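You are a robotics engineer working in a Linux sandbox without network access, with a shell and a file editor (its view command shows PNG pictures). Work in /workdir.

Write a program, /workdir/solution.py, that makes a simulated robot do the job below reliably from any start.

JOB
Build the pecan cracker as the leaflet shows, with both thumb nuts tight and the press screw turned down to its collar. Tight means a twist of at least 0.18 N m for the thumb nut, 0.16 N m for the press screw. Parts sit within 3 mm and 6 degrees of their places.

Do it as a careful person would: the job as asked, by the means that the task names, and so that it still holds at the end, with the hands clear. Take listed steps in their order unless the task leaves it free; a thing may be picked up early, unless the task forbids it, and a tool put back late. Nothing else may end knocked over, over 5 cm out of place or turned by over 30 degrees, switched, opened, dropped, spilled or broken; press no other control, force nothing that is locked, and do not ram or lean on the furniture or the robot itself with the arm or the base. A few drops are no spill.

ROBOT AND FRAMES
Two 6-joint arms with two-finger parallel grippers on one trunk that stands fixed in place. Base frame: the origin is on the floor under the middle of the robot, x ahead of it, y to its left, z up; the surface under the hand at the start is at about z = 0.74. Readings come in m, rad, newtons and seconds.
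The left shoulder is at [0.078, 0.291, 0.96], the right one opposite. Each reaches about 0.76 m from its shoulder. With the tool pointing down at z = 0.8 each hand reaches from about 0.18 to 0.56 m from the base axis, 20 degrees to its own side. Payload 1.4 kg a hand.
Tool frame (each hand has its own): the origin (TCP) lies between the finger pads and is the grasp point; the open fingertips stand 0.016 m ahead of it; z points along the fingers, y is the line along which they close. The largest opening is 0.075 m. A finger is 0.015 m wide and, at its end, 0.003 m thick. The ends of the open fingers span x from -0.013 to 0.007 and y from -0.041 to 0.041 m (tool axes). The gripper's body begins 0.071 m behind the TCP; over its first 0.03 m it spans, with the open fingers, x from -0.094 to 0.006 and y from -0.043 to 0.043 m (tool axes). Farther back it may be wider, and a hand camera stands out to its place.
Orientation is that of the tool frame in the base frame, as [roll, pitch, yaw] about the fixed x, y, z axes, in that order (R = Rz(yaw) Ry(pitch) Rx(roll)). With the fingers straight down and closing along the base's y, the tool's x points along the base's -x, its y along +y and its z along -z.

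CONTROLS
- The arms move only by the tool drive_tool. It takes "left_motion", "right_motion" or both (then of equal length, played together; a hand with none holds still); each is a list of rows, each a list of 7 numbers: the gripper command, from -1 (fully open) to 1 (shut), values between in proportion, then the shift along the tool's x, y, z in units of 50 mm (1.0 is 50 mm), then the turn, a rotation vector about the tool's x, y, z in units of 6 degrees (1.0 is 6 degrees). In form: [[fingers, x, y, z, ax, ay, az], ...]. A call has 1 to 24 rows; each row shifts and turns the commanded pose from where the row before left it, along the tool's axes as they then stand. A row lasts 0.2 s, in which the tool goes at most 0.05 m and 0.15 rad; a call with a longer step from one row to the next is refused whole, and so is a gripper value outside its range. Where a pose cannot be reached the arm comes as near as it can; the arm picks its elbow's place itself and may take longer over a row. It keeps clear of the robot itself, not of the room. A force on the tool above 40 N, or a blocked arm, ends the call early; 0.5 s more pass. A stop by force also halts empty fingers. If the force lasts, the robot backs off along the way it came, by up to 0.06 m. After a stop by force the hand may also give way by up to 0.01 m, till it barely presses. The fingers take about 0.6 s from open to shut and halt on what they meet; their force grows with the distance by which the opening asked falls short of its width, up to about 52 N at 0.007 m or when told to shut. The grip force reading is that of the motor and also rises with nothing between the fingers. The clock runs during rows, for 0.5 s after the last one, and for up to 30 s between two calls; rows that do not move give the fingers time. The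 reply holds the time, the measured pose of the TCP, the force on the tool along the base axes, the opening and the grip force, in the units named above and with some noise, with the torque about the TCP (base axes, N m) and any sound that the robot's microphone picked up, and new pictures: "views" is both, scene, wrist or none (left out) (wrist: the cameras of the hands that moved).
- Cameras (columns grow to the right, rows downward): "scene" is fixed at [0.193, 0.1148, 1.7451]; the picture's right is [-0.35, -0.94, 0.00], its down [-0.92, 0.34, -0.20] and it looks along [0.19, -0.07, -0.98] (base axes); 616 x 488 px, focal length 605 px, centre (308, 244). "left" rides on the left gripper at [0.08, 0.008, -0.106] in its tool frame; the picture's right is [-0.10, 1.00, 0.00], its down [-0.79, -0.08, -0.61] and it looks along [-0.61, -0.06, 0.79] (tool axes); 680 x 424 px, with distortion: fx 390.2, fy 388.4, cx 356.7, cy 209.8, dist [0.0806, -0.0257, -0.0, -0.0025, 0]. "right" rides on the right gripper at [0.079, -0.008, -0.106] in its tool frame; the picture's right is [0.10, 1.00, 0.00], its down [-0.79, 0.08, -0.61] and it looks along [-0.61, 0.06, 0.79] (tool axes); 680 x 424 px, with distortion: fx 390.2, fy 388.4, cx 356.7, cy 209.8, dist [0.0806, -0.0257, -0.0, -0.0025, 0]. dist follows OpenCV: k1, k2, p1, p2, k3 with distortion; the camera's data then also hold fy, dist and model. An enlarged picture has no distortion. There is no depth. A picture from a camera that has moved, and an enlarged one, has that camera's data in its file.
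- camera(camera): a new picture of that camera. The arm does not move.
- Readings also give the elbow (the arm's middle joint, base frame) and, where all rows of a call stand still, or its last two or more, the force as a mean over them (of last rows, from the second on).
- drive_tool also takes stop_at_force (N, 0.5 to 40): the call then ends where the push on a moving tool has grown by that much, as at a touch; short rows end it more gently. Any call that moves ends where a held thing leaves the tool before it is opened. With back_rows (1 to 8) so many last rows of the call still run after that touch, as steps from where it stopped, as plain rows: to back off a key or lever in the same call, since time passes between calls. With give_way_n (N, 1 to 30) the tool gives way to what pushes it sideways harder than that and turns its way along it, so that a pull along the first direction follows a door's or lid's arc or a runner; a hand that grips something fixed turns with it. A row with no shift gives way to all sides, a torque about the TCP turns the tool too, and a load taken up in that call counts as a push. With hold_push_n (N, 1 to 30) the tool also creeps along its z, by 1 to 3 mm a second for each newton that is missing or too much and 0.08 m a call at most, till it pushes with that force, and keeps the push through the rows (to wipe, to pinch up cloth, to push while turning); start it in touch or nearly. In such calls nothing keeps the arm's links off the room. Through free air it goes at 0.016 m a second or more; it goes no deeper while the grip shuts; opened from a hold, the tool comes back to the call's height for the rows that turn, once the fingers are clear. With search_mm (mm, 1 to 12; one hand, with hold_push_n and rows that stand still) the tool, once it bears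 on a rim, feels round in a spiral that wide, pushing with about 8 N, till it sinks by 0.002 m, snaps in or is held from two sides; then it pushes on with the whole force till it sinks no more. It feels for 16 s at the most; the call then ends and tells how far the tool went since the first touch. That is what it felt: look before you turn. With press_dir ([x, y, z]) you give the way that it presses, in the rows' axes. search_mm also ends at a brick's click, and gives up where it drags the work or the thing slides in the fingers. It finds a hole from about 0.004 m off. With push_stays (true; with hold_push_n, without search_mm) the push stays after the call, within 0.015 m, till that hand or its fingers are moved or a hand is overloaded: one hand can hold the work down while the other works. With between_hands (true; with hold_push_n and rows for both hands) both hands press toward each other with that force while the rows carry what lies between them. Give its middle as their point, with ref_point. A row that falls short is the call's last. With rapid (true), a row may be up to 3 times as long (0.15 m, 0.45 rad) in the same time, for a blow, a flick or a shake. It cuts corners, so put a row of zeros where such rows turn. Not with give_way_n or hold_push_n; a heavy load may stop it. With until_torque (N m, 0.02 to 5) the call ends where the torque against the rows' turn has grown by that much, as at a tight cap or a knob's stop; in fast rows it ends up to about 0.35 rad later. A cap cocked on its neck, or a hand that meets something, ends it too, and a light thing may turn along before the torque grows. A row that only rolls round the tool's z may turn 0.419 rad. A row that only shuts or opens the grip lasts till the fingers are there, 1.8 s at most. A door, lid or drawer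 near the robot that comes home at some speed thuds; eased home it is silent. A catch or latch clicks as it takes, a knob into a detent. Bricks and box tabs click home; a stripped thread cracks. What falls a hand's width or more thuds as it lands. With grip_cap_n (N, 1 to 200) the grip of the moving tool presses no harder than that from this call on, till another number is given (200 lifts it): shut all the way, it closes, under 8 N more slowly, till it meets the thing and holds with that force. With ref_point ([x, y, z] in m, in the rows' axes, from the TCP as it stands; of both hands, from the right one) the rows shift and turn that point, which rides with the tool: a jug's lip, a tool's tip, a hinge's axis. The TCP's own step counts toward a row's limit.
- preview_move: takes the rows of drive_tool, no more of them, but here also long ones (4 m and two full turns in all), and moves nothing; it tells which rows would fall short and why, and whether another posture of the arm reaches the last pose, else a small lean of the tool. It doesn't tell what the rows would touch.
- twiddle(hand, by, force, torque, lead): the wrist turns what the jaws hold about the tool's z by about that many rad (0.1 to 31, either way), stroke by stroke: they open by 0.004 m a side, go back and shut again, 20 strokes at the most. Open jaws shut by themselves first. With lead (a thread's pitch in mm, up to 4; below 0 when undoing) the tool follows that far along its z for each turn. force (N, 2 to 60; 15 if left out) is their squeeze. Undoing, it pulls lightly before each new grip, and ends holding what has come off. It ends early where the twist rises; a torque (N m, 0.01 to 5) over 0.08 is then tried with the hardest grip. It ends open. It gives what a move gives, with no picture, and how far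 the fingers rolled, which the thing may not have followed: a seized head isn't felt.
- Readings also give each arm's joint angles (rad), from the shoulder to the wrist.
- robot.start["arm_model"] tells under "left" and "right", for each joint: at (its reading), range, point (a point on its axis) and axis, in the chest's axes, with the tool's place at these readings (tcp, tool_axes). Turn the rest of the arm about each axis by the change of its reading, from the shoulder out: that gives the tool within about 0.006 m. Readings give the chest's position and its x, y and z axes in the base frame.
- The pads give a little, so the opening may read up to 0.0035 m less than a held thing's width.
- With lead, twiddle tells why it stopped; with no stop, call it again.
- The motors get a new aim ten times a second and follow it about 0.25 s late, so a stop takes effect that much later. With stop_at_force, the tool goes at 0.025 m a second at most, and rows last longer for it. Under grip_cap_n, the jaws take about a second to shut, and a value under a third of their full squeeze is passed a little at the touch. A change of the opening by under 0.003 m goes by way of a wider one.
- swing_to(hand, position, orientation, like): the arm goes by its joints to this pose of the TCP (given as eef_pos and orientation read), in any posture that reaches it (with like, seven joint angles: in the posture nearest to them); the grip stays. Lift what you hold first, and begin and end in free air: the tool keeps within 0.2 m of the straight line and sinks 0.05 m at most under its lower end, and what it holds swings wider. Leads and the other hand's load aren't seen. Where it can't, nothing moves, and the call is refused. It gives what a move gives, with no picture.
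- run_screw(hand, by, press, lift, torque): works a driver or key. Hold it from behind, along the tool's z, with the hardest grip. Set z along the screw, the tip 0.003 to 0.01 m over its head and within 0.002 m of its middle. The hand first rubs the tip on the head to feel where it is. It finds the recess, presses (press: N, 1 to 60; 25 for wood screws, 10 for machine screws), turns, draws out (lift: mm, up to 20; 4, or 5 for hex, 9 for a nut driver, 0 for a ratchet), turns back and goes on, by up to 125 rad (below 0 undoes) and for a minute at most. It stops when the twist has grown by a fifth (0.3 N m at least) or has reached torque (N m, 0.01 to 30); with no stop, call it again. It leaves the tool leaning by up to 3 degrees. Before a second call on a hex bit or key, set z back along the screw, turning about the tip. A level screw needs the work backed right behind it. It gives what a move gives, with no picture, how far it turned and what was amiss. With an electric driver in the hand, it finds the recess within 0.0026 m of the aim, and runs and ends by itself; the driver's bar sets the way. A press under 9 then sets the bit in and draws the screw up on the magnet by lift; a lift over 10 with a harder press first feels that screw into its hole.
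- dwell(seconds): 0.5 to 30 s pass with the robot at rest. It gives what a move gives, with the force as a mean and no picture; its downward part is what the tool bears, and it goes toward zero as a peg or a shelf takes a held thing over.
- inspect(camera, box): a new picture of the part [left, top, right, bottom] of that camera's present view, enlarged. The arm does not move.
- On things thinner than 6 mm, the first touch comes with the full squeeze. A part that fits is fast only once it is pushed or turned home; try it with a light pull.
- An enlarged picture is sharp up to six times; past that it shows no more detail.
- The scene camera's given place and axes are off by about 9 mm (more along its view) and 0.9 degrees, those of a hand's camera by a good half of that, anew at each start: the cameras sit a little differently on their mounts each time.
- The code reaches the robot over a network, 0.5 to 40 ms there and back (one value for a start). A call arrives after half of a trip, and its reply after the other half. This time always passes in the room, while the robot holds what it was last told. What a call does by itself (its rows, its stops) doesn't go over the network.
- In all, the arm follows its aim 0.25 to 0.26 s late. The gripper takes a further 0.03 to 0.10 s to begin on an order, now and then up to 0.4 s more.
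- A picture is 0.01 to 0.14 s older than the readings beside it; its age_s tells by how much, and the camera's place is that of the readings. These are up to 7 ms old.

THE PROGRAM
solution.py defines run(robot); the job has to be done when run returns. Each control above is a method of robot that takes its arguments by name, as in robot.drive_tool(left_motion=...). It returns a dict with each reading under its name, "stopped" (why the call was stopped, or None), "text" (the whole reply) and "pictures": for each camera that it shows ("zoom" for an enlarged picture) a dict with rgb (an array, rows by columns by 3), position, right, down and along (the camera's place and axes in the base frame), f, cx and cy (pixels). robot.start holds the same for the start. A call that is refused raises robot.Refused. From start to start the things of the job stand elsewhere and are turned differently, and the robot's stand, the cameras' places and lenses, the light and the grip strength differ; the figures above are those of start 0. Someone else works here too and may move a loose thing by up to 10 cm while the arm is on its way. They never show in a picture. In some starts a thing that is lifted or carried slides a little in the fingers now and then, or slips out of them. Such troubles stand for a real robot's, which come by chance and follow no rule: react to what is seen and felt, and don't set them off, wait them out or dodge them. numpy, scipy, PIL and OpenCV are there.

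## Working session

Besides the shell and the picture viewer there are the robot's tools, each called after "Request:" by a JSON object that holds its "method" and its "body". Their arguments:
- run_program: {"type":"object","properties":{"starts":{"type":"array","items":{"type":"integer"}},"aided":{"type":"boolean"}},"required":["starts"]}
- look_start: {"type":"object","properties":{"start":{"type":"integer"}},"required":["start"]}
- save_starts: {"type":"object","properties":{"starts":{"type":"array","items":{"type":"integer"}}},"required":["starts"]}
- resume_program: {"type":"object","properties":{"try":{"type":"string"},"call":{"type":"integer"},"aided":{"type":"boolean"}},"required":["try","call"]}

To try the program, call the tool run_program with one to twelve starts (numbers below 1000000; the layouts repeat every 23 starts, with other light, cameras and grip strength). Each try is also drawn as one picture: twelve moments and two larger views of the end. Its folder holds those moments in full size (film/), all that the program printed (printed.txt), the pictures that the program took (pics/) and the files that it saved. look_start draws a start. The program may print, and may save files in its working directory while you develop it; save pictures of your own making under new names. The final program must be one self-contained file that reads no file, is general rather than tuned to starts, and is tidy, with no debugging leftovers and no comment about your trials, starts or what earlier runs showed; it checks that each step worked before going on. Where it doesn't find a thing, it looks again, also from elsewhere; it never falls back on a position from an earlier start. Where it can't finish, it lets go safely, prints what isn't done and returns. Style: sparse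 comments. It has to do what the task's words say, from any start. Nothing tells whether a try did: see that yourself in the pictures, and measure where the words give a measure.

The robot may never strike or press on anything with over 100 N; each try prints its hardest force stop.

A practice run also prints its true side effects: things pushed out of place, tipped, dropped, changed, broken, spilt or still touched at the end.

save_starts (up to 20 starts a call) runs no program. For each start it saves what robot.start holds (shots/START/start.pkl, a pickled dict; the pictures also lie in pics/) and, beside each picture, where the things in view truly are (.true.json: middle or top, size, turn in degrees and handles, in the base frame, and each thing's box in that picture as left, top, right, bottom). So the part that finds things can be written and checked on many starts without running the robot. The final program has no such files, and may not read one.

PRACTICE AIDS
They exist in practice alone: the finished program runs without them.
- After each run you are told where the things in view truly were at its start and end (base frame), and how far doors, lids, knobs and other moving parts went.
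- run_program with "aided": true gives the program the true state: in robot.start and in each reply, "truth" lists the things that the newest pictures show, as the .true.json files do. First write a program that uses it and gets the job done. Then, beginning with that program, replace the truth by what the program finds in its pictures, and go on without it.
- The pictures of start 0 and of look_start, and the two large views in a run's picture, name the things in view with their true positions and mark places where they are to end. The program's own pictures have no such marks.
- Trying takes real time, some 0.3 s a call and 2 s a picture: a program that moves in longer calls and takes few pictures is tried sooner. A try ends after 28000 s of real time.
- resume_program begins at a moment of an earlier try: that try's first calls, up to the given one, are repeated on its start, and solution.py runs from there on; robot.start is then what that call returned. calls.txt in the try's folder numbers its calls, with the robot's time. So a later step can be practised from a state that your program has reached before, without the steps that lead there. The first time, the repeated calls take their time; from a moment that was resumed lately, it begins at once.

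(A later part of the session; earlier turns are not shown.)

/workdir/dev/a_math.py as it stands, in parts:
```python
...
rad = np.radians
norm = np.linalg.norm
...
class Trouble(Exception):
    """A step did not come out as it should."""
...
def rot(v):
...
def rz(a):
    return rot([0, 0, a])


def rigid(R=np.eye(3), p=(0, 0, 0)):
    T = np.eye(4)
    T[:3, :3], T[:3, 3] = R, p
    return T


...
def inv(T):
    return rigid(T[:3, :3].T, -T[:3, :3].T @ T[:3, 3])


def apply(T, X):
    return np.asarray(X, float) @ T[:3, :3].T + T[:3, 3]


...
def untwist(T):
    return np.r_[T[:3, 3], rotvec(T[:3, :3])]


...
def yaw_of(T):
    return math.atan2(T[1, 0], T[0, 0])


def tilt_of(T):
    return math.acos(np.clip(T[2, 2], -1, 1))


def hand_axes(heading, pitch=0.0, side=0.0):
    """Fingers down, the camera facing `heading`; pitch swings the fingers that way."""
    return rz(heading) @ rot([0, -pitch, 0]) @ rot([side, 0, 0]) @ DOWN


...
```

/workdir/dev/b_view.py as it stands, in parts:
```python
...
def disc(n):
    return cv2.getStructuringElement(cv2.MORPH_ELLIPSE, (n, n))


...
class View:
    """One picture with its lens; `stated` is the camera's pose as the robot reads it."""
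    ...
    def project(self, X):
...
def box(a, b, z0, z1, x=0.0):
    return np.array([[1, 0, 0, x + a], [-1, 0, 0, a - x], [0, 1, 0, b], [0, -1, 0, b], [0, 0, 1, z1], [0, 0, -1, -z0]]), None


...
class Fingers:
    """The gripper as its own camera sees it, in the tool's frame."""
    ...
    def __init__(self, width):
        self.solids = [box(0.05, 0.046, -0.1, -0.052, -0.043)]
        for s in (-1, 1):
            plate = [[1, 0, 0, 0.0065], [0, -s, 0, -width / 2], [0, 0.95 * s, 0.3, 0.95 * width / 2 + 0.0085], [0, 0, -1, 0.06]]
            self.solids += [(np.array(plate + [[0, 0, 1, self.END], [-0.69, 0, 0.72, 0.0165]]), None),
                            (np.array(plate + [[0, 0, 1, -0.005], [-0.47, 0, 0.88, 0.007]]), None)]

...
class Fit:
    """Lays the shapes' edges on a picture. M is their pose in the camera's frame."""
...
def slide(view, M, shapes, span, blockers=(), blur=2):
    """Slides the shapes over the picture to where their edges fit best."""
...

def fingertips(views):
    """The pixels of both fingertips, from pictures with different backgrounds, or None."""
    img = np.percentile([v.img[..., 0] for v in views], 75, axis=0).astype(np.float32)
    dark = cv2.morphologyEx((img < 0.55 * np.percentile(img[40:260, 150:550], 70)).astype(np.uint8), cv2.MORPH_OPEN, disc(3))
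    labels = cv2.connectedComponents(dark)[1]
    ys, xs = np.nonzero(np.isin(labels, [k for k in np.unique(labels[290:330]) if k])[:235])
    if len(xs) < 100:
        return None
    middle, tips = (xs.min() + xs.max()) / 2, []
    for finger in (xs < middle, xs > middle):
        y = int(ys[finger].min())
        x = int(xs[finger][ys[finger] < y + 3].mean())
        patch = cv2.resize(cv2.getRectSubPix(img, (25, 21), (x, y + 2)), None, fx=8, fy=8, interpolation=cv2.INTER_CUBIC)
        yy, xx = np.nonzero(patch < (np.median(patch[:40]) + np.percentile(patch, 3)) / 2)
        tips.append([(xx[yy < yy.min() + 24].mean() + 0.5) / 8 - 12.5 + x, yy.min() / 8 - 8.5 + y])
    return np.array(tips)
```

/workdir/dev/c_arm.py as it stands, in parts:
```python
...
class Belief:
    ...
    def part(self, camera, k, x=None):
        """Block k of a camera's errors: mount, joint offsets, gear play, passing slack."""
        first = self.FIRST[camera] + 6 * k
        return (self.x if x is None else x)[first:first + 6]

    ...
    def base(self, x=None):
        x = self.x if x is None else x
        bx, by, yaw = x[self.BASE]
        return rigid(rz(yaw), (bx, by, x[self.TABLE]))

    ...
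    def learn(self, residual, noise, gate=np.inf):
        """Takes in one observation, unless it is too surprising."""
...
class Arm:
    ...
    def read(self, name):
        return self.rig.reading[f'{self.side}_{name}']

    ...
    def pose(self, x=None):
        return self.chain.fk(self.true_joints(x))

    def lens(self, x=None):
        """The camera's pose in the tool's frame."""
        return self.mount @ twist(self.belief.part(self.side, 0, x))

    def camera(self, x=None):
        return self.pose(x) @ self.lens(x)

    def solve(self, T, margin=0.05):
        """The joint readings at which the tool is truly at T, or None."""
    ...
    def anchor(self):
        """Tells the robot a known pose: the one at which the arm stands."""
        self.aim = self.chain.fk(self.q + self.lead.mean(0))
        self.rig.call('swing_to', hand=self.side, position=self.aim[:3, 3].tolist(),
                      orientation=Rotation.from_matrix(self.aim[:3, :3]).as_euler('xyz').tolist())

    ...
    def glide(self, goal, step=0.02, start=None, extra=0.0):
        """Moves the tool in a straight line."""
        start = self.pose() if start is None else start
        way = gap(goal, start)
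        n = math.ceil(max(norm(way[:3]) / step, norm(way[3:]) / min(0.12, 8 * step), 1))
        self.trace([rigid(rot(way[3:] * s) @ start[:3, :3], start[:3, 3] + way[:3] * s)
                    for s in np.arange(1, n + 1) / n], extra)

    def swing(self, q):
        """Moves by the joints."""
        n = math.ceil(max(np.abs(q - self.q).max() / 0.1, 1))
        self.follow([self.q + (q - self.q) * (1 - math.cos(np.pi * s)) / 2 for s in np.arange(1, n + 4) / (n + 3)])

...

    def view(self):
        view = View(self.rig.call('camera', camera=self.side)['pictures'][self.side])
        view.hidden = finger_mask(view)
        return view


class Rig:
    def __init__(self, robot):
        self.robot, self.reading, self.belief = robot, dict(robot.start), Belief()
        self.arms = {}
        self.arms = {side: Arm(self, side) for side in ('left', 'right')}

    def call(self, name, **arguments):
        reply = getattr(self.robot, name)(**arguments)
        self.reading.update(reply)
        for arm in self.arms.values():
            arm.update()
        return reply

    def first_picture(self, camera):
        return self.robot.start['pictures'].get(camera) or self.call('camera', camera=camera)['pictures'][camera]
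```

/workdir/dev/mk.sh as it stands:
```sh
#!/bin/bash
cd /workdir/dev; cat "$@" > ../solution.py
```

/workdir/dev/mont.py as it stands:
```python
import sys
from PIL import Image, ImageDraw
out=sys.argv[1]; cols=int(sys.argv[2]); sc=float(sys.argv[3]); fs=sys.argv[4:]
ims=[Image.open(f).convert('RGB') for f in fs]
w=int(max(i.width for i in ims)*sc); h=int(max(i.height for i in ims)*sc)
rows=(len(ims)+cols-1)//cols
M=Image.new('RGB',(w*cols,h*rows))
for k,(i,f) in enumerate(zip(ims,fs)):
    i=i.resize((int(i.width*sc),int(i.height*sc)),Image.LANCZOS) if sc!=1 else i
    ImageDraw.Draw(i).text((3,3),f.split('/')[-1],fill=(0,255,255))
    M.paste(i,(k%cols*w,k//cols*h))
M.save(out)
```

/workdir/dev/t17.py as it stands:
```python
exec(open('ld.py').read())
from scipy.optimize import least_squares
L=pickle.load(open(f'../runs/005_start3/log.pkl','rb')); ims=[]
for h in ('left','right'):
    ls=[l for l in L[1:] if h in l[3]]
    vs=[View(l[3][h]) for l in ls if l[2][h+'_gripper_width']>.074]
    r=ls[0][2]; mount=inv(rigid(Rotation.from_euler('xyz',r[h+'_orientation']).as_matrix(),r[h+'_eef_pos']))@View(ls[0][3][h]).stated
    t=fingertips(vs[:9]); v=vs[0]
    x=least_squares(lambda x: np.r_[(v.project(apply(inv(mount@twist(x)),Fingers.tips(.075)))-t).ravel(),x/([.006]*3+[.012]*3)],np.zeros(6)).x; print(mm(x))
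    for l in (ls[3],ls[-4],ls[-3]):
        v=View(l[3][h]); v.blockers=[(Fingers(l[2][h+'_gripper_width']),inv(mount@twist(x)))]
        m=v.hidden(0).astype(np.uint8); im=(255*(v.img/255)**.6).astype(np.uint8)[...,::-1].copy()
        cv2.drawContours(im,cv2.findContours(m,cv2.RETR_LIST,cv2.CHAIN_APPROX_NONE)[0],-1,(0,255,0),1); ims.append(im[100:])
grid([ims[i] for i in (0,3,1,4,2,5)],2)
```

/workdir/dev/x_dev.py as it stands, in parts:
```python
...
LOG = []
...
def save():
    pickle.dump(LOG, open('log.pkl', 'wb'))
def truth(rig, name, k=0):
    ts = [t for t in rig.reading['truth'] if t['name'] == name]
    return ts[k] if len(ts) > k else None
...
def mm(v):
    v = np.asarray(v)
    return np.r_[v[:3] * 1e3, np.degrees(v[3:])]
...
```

View /tmp/a.png

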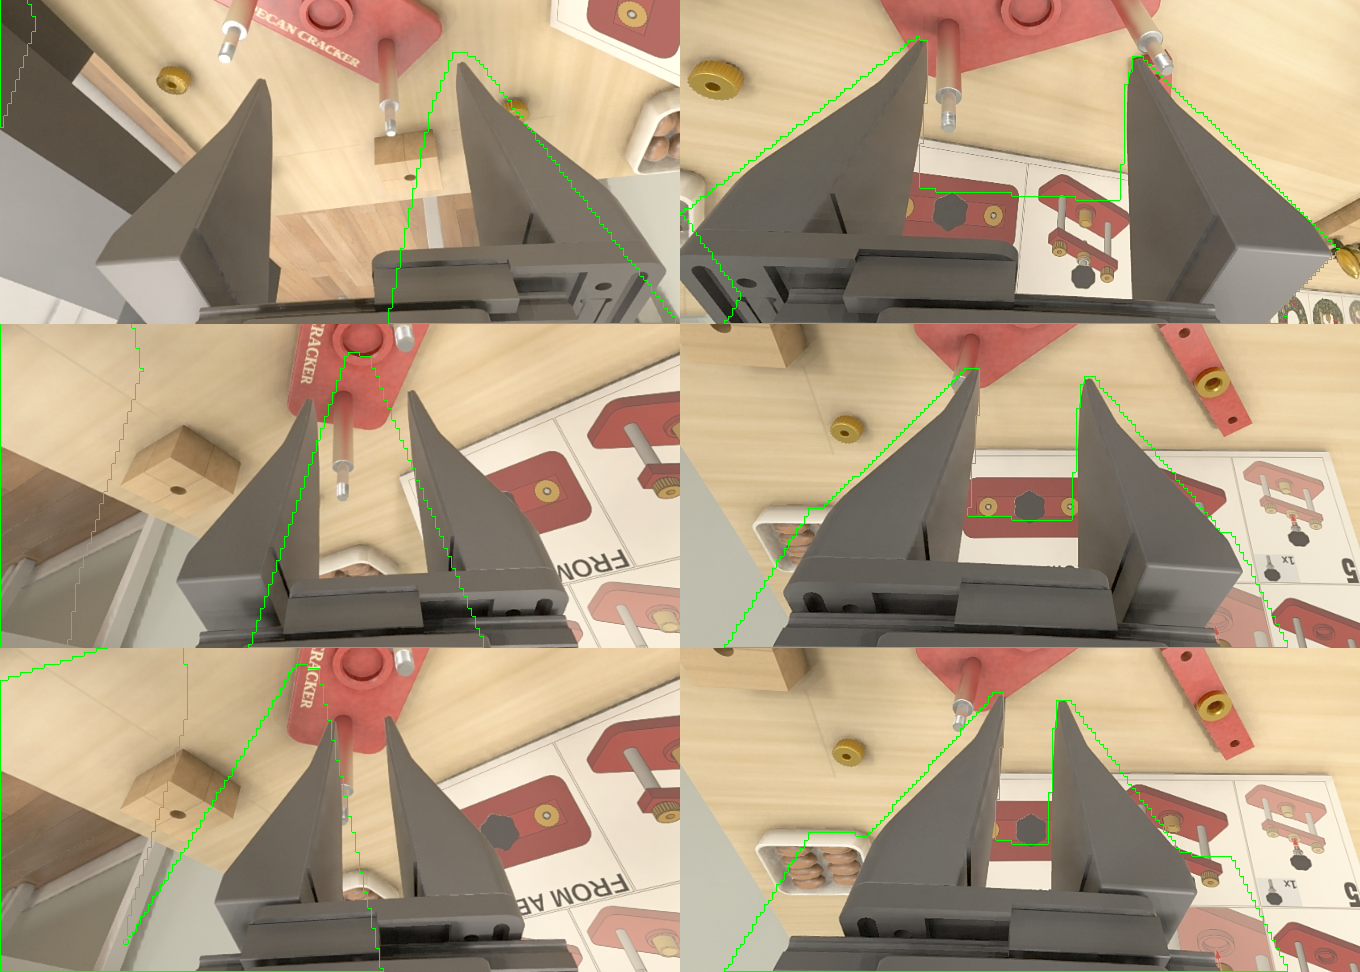

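```bash
cd /workdir/dev; python3 - <<'E'
s=open('b_view.py').read()
a=s.index('def fingertips')
s=s[:a]+'''def fingertips(views, expected):
    """The pixels of the fingertips, from pictures with different backgrounds."""
    img, tips = np.percentile([v.img[..., 0] for v in views], 75, axis=0).astype(np.float32), []
    for u, v in expected.astype(int):
        window = img[v - 50:v + 70, u - 60:u + 60]
        dark = cv2.morphologyEx((window < 0.55 * np.percentile(window, 80)).astype(np.uint8), cv2.MORPH_OPEN, disc(3))
        labels = cv2.connectedComponents(dark)[1]
        ys, xs = np.nonzero(labels == 1 + np.argmax(np.bincount(labels[-10:].ravel(), minlength=2)[1:]))
        if not len(ys):
            return None
        x, y = int(xs[ys < ys.min() + 3].mean() + u - 60), int(ys.min() + v - 50)
        patch = cv2.resize(cv2.getRectSubPix(img, (25, 21), (x, y + 2)), None, fx=8, fy=8, interpolation=cv2.INTER_CUBIC)
        ys, xs = np.nonzero(patch <= (np.median(patch[:40]) + np.percentile(patch, 3)) / 2)
        tips.append([(xs[ys < ys.min() + 24].mean() + 0.5) / 8 - 12.5 + x, ys.min() / 8 - 8.5 + y])
    return np.array(tips)
'''
s=s.replace("box(0.05, 0.046, -0.1, -0.052, -0.043)","box(0.05, 0.046, -0.1, -0.059, -0.043)")
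open('b_view.py','w').write(s)
s=open('c_arm.py').read()
a=s.index('    def view(self):'); b=s.index('class Rig:')
s=s[:a]+'''    def dress(self, picture):
        view, back = View(picture), inv(self.lens())
        view.blockers = [(Fingers(self.width), back)]
        return view

    def view(self):
        return self.dress(self.rig.call('camera', camera=self.side)['pictures'][self.side])

    def zoom(self, view, point, radius):
        """An enlarged picture round a point that is given in the camera's frame."""
        half = np.array([view.w / view.h, 1]) * np.clip(view.f[0] * radius / point[2], view.h / 10, view.h / 2.4)
        middle = np.clip(view.project(point), half, [view.w, view.h] - half)
        corners = [int(v) for v in np.r_[middle - half, middle + half]]
        return self.dress(self.rig.call('inspect', camera=self.side, box=corners)['pictures']['zoom'])

    def learn_fingers(self, views):
        def expected(x=None):
            return views[0].project(apply(inv(self.lens(x)), Fingers.tips(self.width)))
        tips = fingertips(views, expected())
        return tips is not None and self.belief.learn(lambda x: (expected(x) - tips).ravel(), 0.4 * np.eye(4), 25)


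'''+s[b:]
open('c_arm.py','w').write(s)
s=open('t17.py').read()
s=s.replace("fingertips(vs[:9])","fingertips(vs[:4],vs[0].project(apply(inv(mount),Fingers.tips(.075))))")
open('t17.py','w').write(s)
E
python3 t17.py
cat > y_exp.py <<'E'

I4 = np.eye(4)
def sight(rig, arm, blockers=(), view=None, quiet=False):
    b = rig.belief; shapes = [(Base, I4)]
    view = view or arm.view()
    M = inv(arm.camera()) @ b.base()
    C = b.spread(lambda x: untwist(inv(M) @ inv(arm.camera(x)) @ b.base(x)))
    sd = np.sqrt(np.diag(C))
    reaches = (4, 3, 2, 2)
    bl = [(s, inv(arm.camera()) @ T) for s, T in blockers]
    if sd[:3].max() > 0.002:
        M, _ = slide(view, M, shapes, 50, bl)
        reaches = (10, 6, 4, 3, 2, 2)
    fit = Fit(view, M, shapes, [.01, .01, .01, .05, .05, .05] if len(reaches) > 4 else 4 * sd, reaches, bl)
    e = mm(untwist(inv(inv(arm.camera()) @ b.base()) @ fit.M))
    ok = False
    if fit.score > 0.6:
        noise = np.linalg.inv(fit.info + np.eye(6) * 100) + np.diag([1e-4] * 3 + [5e-4] * 3) ** 2
        ok = b.learn(lambda x: untwist(inv(fit.M) @ inv(arm.camera(x)) @ b.base(x)), noise, 60)
    if not quiet or not ok: print(len(LOG), 'sight', arm.side, round(fit.score, 2), fit.seen, e, ok, round(getattr(b, 'surprise', 0), 1))
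    return view


def looking(arm, point, R, distance, ray=(0, -0.25, 1)):
    L = arm.lens()
    return rigid(R, point - R @ apply(L, np.array(ray) / norm(ray) * distance))


def bearing(arm, p):
    return math.atan2(*(np.array(p[:2]) - arm.shoulder)[::-1])


def calibrate(rig, arm):
    B = rig.belief.base()[:3, 3]
    az = bearing(arm, B); views = []
    for turn, pitch, side, d in ((0, .15, 0, .30), (-.6, .1, .15, .30), (-1.2, 0, -.2, .30), (-.4, -.1, -.2, .30), (.5, .25, .2, .29), (1.2, 0, .15, .30), (.6, -.1, -.1, .29), (.1, .3, 0, .33)):
        for more in (0, .1, .2, .3, .4, .5):
            T = looking(arm, B + [0, 0, .04], rz(az) @ rot([0, -more, 0]) @ hand_axes(turn, pitch, side), d)
            T[2, 3] = max(T[2, 3], .895)
            q = arm.solve(T)
            if q is not None: break
        else:
            print('skip', T[:3, 3]); continue
        arm.swing(q)
        views.append(sight(rig, arm, quiet=True))
        if len(views) == 4: print('tips', arm.learn_fingers(views), rig.belief.surprise)
    b = rig.belief
    print('mount', mm(b.part(arm.side, 0)), 'off', np.degrees(b.part(arm.side, 1)), 'play', np.degrees(b.part(arm.side, 2) + b.PLAY), 'base', b.x[b.BASE] * [1e3, 1e3, 57.3], b.table * 1e3)


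def park(arm):
    s = 1 if arm.side == 'left' else -1
    travel(arm, rigid(hand_axes(s * .8), [.22, s * .47, .95]))


def raised(arm, T, z):
    az = bearing(arm, T[:3, 3])
    for more in np.arange(0, 1, .05):
        U = rigid(rz(az) @ rot([0, -more, 0]) @ rz(-az) @ T[:3, :3], [T[0, 3], T[1, 3], max(z, T[2, 3])])
        if arm.solve(U) is not None: return U
    raise Trouble('no way up')


def travel(arm, goal, z=.92):
    if arm.pose()[2, 3] < z - .005: arm.glide(raised(arm, arm.pose(), z))
    arm.swing(arm.solve(raised(arm, goal, z)))
    if goal[2, 3] < z: arm.glide(goal)


def locate(rig, arm, shape, guess, span=40):
    view, cam, S = arm.view(), arm.camera(), [(shape, I4)]
    M, sc = slide(view, inv(cam) @ guess, S, span)
    ray = cam[:3, :3] @ apply(M, [0, 0, shape.height / 2]); z = rig.belief.table
    p = cam[:3, 3] + ray * (z + shape.height / 2 - cam[2, 3]) / ray[2]
    M = inv(cam) @ rigid(guess[:3, :3], [p[0], p[1], z])
    spread = [.01, .01, .0004, .002, .002, .2 if shape in (Bridge, Screw) else .001]
    fit = Fit(view, M, S, spread, (6, 4, 3, 2)); s1 = fit.score; T1 = cam @ fit.M
    z = arm.zoom(view, apply(fit.M, [0, 0, shape.height / 2]), shape.radius * 1.5)
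    fit = Fit(z, fit.M, S, spread, (6, 4, 3, 3), prior=M)
    LOG[-1]['fit'] = (shape.name, fit.M)
    T = cam @ fit.M
    print(len(LOG), shape.name, np.array([sc, s1, fit.score]), T1[:3, 3] * 1e3, T[:3, 3] * 1e3, round(np.degrees(yaw_of(T)), 1), round(np.degrees(tilt_of(T)), 2))
    return rigid(rz(yaw_of(T)), np.r_[T[:2, 3], rig.belief.table])


def begin(robot, sides):
    rig = Rig(robot); b = rig.belief
    for a in rig.arms.values():
        a.anchor(); park(a)
    rig.call('camera', camera='scene')
    t = truth(rig, 'cracker base'); rig.truth = rig.reading['truth']
    b.x[b.BASE] = t['centre'][0], t['centre'][1], rad(t['yaw']); b.P[b.BASE, b.BASE] = np.diag([3e-4, 3e-4, .005]) ** 2
    for s in sides:
        calibrate(rig, rig.arms[s])
        if s != sides[-1]: park(rig.arms[s])
    return rig


def where(rig, shape, k=0):
    ts = sorted([t for t in rig.truth if shape.name in t['name']], key=lambda t: -t['centre'][1])
    return rigid(rz(rad(ts[k]['yaw'] + 30 * (shape is Screw))), [*ts[k]['centre'][:2], rig.belief.table])
E
cat > e7.py <<'E'

def run(robot):
    try:
        rig = begin(robot, ['left', 'right']); L, R = rig.arms['left'], rig.arms['right']
        for arm, things in ((R, [(Nut, 0), (Nut, 1), (Screw, 0)]), (L, [(Cup, 0), (Bridge, 0)])):
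            for shape, k in things:
                W = where(rig, shape, k); az = bearing(arm, W[:3, 3]); print('true', W[:3, 3] * 1e3, np.degrees(yaw_of(W)))
                for turn, pitch, back, up in ((0, 0, 0, .03), (.8, 0, 0, .05), (-.7, .3, -.02, .02), (0, .6, 0, .03), (0, -.25, .03, .03)):
                    T = rigid(hand_axes(az + turn, pitch), W[:3, 3] + [0, 0, shape.height + .016 + up] + rz(az + turn) @ [back, 0, 0])
                    if arm.solve(T) is None: continue
                    if norm(arm.pose()[:2, 3] - T[:2, 3]) > .06: travel(arm, T)
                    else: arm.glide(T)
                    locate(rig, arm, shape, W)
            park(arm)
    finally:
        save()
E
./mk.sh a_math.py b_view.py c_arm.py x_dev.py y_exp.py e7.py
```

```text
[ -2.35  -0.26 -10.14   0.04  -0.1   -0.  ]
[ 1.87  5.04  2.07 -0.18  0.03  0.23]
```

Request:
{"method": "run_program", "body": {"starts": [9], "aided": true}}

```text
start 9: the program ran to its end; ended at 218 s after 135 calls; force stops 0; side effects: none; picture: runs/010_start9/film.png
truly, at the start (base frame, m): cracker base middle [0.413, -0.032, 0.798], turned -64.0 degrees; anvil cup middle [0.235, 0.005, 0.753], turned -166.0 degrees; cracker bridge middle [0.275, 0.139, 0.752], turned 102.0 degrees; thumb nut middle [0.276, -0.155, 0.748], turned -3.0 degrees; thumb nut middle [0.421, -0.357, 0.748], turned -94.0 degrees; press screw middle [0.35, -0.244, 0.777], turned -13.0 degrees; oak block middle [0.455, -0.29, 0.76], turned -90.0 degrees; cracker leaflet middle [0.65, 0.049, 0.873], turned -97.0 degrees; whole pecan middle [0.718, -0.279, 0.755], turned -4.0 degrees
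truly, at the end (base frame, m): cracker base middle [0.413, -0.032, 0.798], turned -64.0 degrees; anvil cup middle [0.235, 0.005, 0.753], turned -166.0 degrees; cracker bridge middle [0.275, 0.139, 0.752], turned 102.0 degrees; thumb nut middle [0.276, -0.155, 0.748], turned -3.0 degrees; thumb nut middle [0.421, -0.357, 0.748], turned -94.0 degrees; press screw middle [0.35, -0.244, 0.777], turned -13.0 degrees; oak block middle [0.455, -0.29, 0.76], turned -90.0 degrees
64.36] 745.3797668828811
true [ 276.   -155.    745.38] -3.0000000000000004
42 thumb nut [0.91 0.61 0.17] [ 278.49 -154.59  745.37] [ 278.6  -154.41  745.35] -3.0 0.0
45 thumb nut [0.96 0.83 0.37] [ 279.04 -155.08  745.24] [ 279.07 -155.08  745.36] -3.0 0.0
48 thumb nut [0.91 0.55 0.4 ] [ 276.34 -152.49  745.33] [ 276.49 -152.61  745.23] -3.0 0.01
51 thumb nut [0.76 0.52 0.16] [ 278.7  -153.74  745.34] [ 278.32 -153.94  745.28] -3.0 0.01
54 thumb nut [0.81 0.86 0.18] [ 276.19 -155.5   745.23] [ 276.47 -155.52  745.41] -3.0 0.0
true [ 421.   -357.    745.38] -94.00000000000001
59 thumb nut [0.16 0.19 0.04] [ 403.95 -369.02  745.38] [ 403.03 -370.51  745.38] -94.0 0.0
64 thumb nut [0.92 0.68 0.32] [ 422.39 -356.88  745.31] [ 422.06 -357.29  745.28] -94.0 0.01
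69 thumb nut [0.66 0.55 0.21] [ 421.67 -354.68  745.33] [ 421.67 -354.58  745.38] -94.0 0.01
74 thumb nut [0.12 0.17 0.04] [ 386.78 -364.55  745.38] [ 388.08 -364.9   745.38] -94.0 0.0
79 thumb nut [0.01 0.07 0.05] [ 414.81 -338.38  745.38] [ 414.78 -337.98  745.38] -94.0 0.0
true [ 350.   -244.    745.38] 17.000000000000004
84 press screw [0.94 0.53 0.53] [ 350.33 -244.64  745.25] [ 349.72 -245.03  745.35] 17.5 0.0
87 press screw [1.   0.82 0.64] [ 351.8  -245.37  745.15] [ 351.47 -245.47  745.36] 16.5 0.02
90 press screw [0.55 0.53 0.44] [ 352.4  -243.32  745.29] [ 351.62 -243.16  745.38] 16.8 0.0
93 press screw [0.91 0.71 0.48] [ 352.89 -244.58  745.1 ] [ 351.15 -245.1   745.34] 15.9 0.02
98 press screw [0.86 0.86 1.  ] [ 350.42 -244.37  745.09] [ 349.91 -244.23  745.98] 17.5 0.01
true [235.     5.   745.38] -166.0
104 anvil cup [0.87 0.66 0.7 ] [236.44   3.07 745.35] [235.47   4.77 745.91] -166.0 0.03
107 anvil cup [0.89 0.64 0.65] [234.75   5.77 745.23] [234.79   6.08 745.4 ] -166.0 0.03
110 anvil cup [0.9  0.69 0.32] [235.4    5.32 745.32] [235.6    6.27 745.4 ] -166.0 0.02
113 anvil cup [0.76 0.53 0.2 ] [234.4    3.8  745.23] [234.34   3.82 745.34] -166.0 0.01
116 anvil cup [0.55 0.52 0.15] [231.63   6.43 745.38] [231.47   6.77 745.39] -166.0 0.0
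true [275.   139.   745.38] 102.0
121 bridge [0.86 0.76 0.71] [273.67 140.31 745.32] [272.18 141.36 745.31] 101.7 0.01
124 bridge [1.   0.6  0.59] [270.01 139.25 745.29] [270.71 139.4  745.25] 101.2 0.02
127 bridge [0.83 0.57 0.47] [273.45 144.26 745.36] [272.76 145.33 745.27] 102.4 0.01
130 bridge [0.64 0.5  0.45] [267.7  142.68 745.32] [265.59 144.7  745.38] 101.3 0.0
133 bridge [0.55 0.95 0.79] [271.43 140.16 745.64] [272.69 139.37 745.34] 101.2 0.01
```

```bash
cd /workdir/runs/010_start9; head -8 printed.txt; python3 ../../dev/mont.py /tmp/a.png 5 0.45 pics/*zoom.png
```

```text
7 sight left 0.42 315 [ 3.85 -4.87 -2.07  0.25  1.29 -2.5 ] False 0
tips True 9.741620427155857
15 sight left 0.53 293 [ 0.47  1.33  2.18  1.67 -0.72  0.29] False 9.7
mount [ 2.73 -0.1   2.03  0.46 -0.41  0.6 ] off [ 0.45 -1.95  1.89 -1.33  0.96  5.57] play [0.11 0.03 0.03 0.04 0.12 0.09] base [413.44 -32.28 -64.7 ] 746.6683578485433
tips True 2.1254069822759867
mount [-1.29  1.64 -4.28  0.15  0.32 -0.35] off [ 0.58 -0.4  -0.65  0.26  0.44 -3.32] play [ 0.17 -0.03 -0.01  0.09  0.13  0.11] base [413.62 -32.32 -64.36] 745.3797668828811
true [ 276.   -155.    745.38] -3.0000000000000004
42 thumb nut [0.91 0.61 0.17] [ 278.49 -154.59  745.37] [ 278.6  -154.41  745.35] -3.0 0.0
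```

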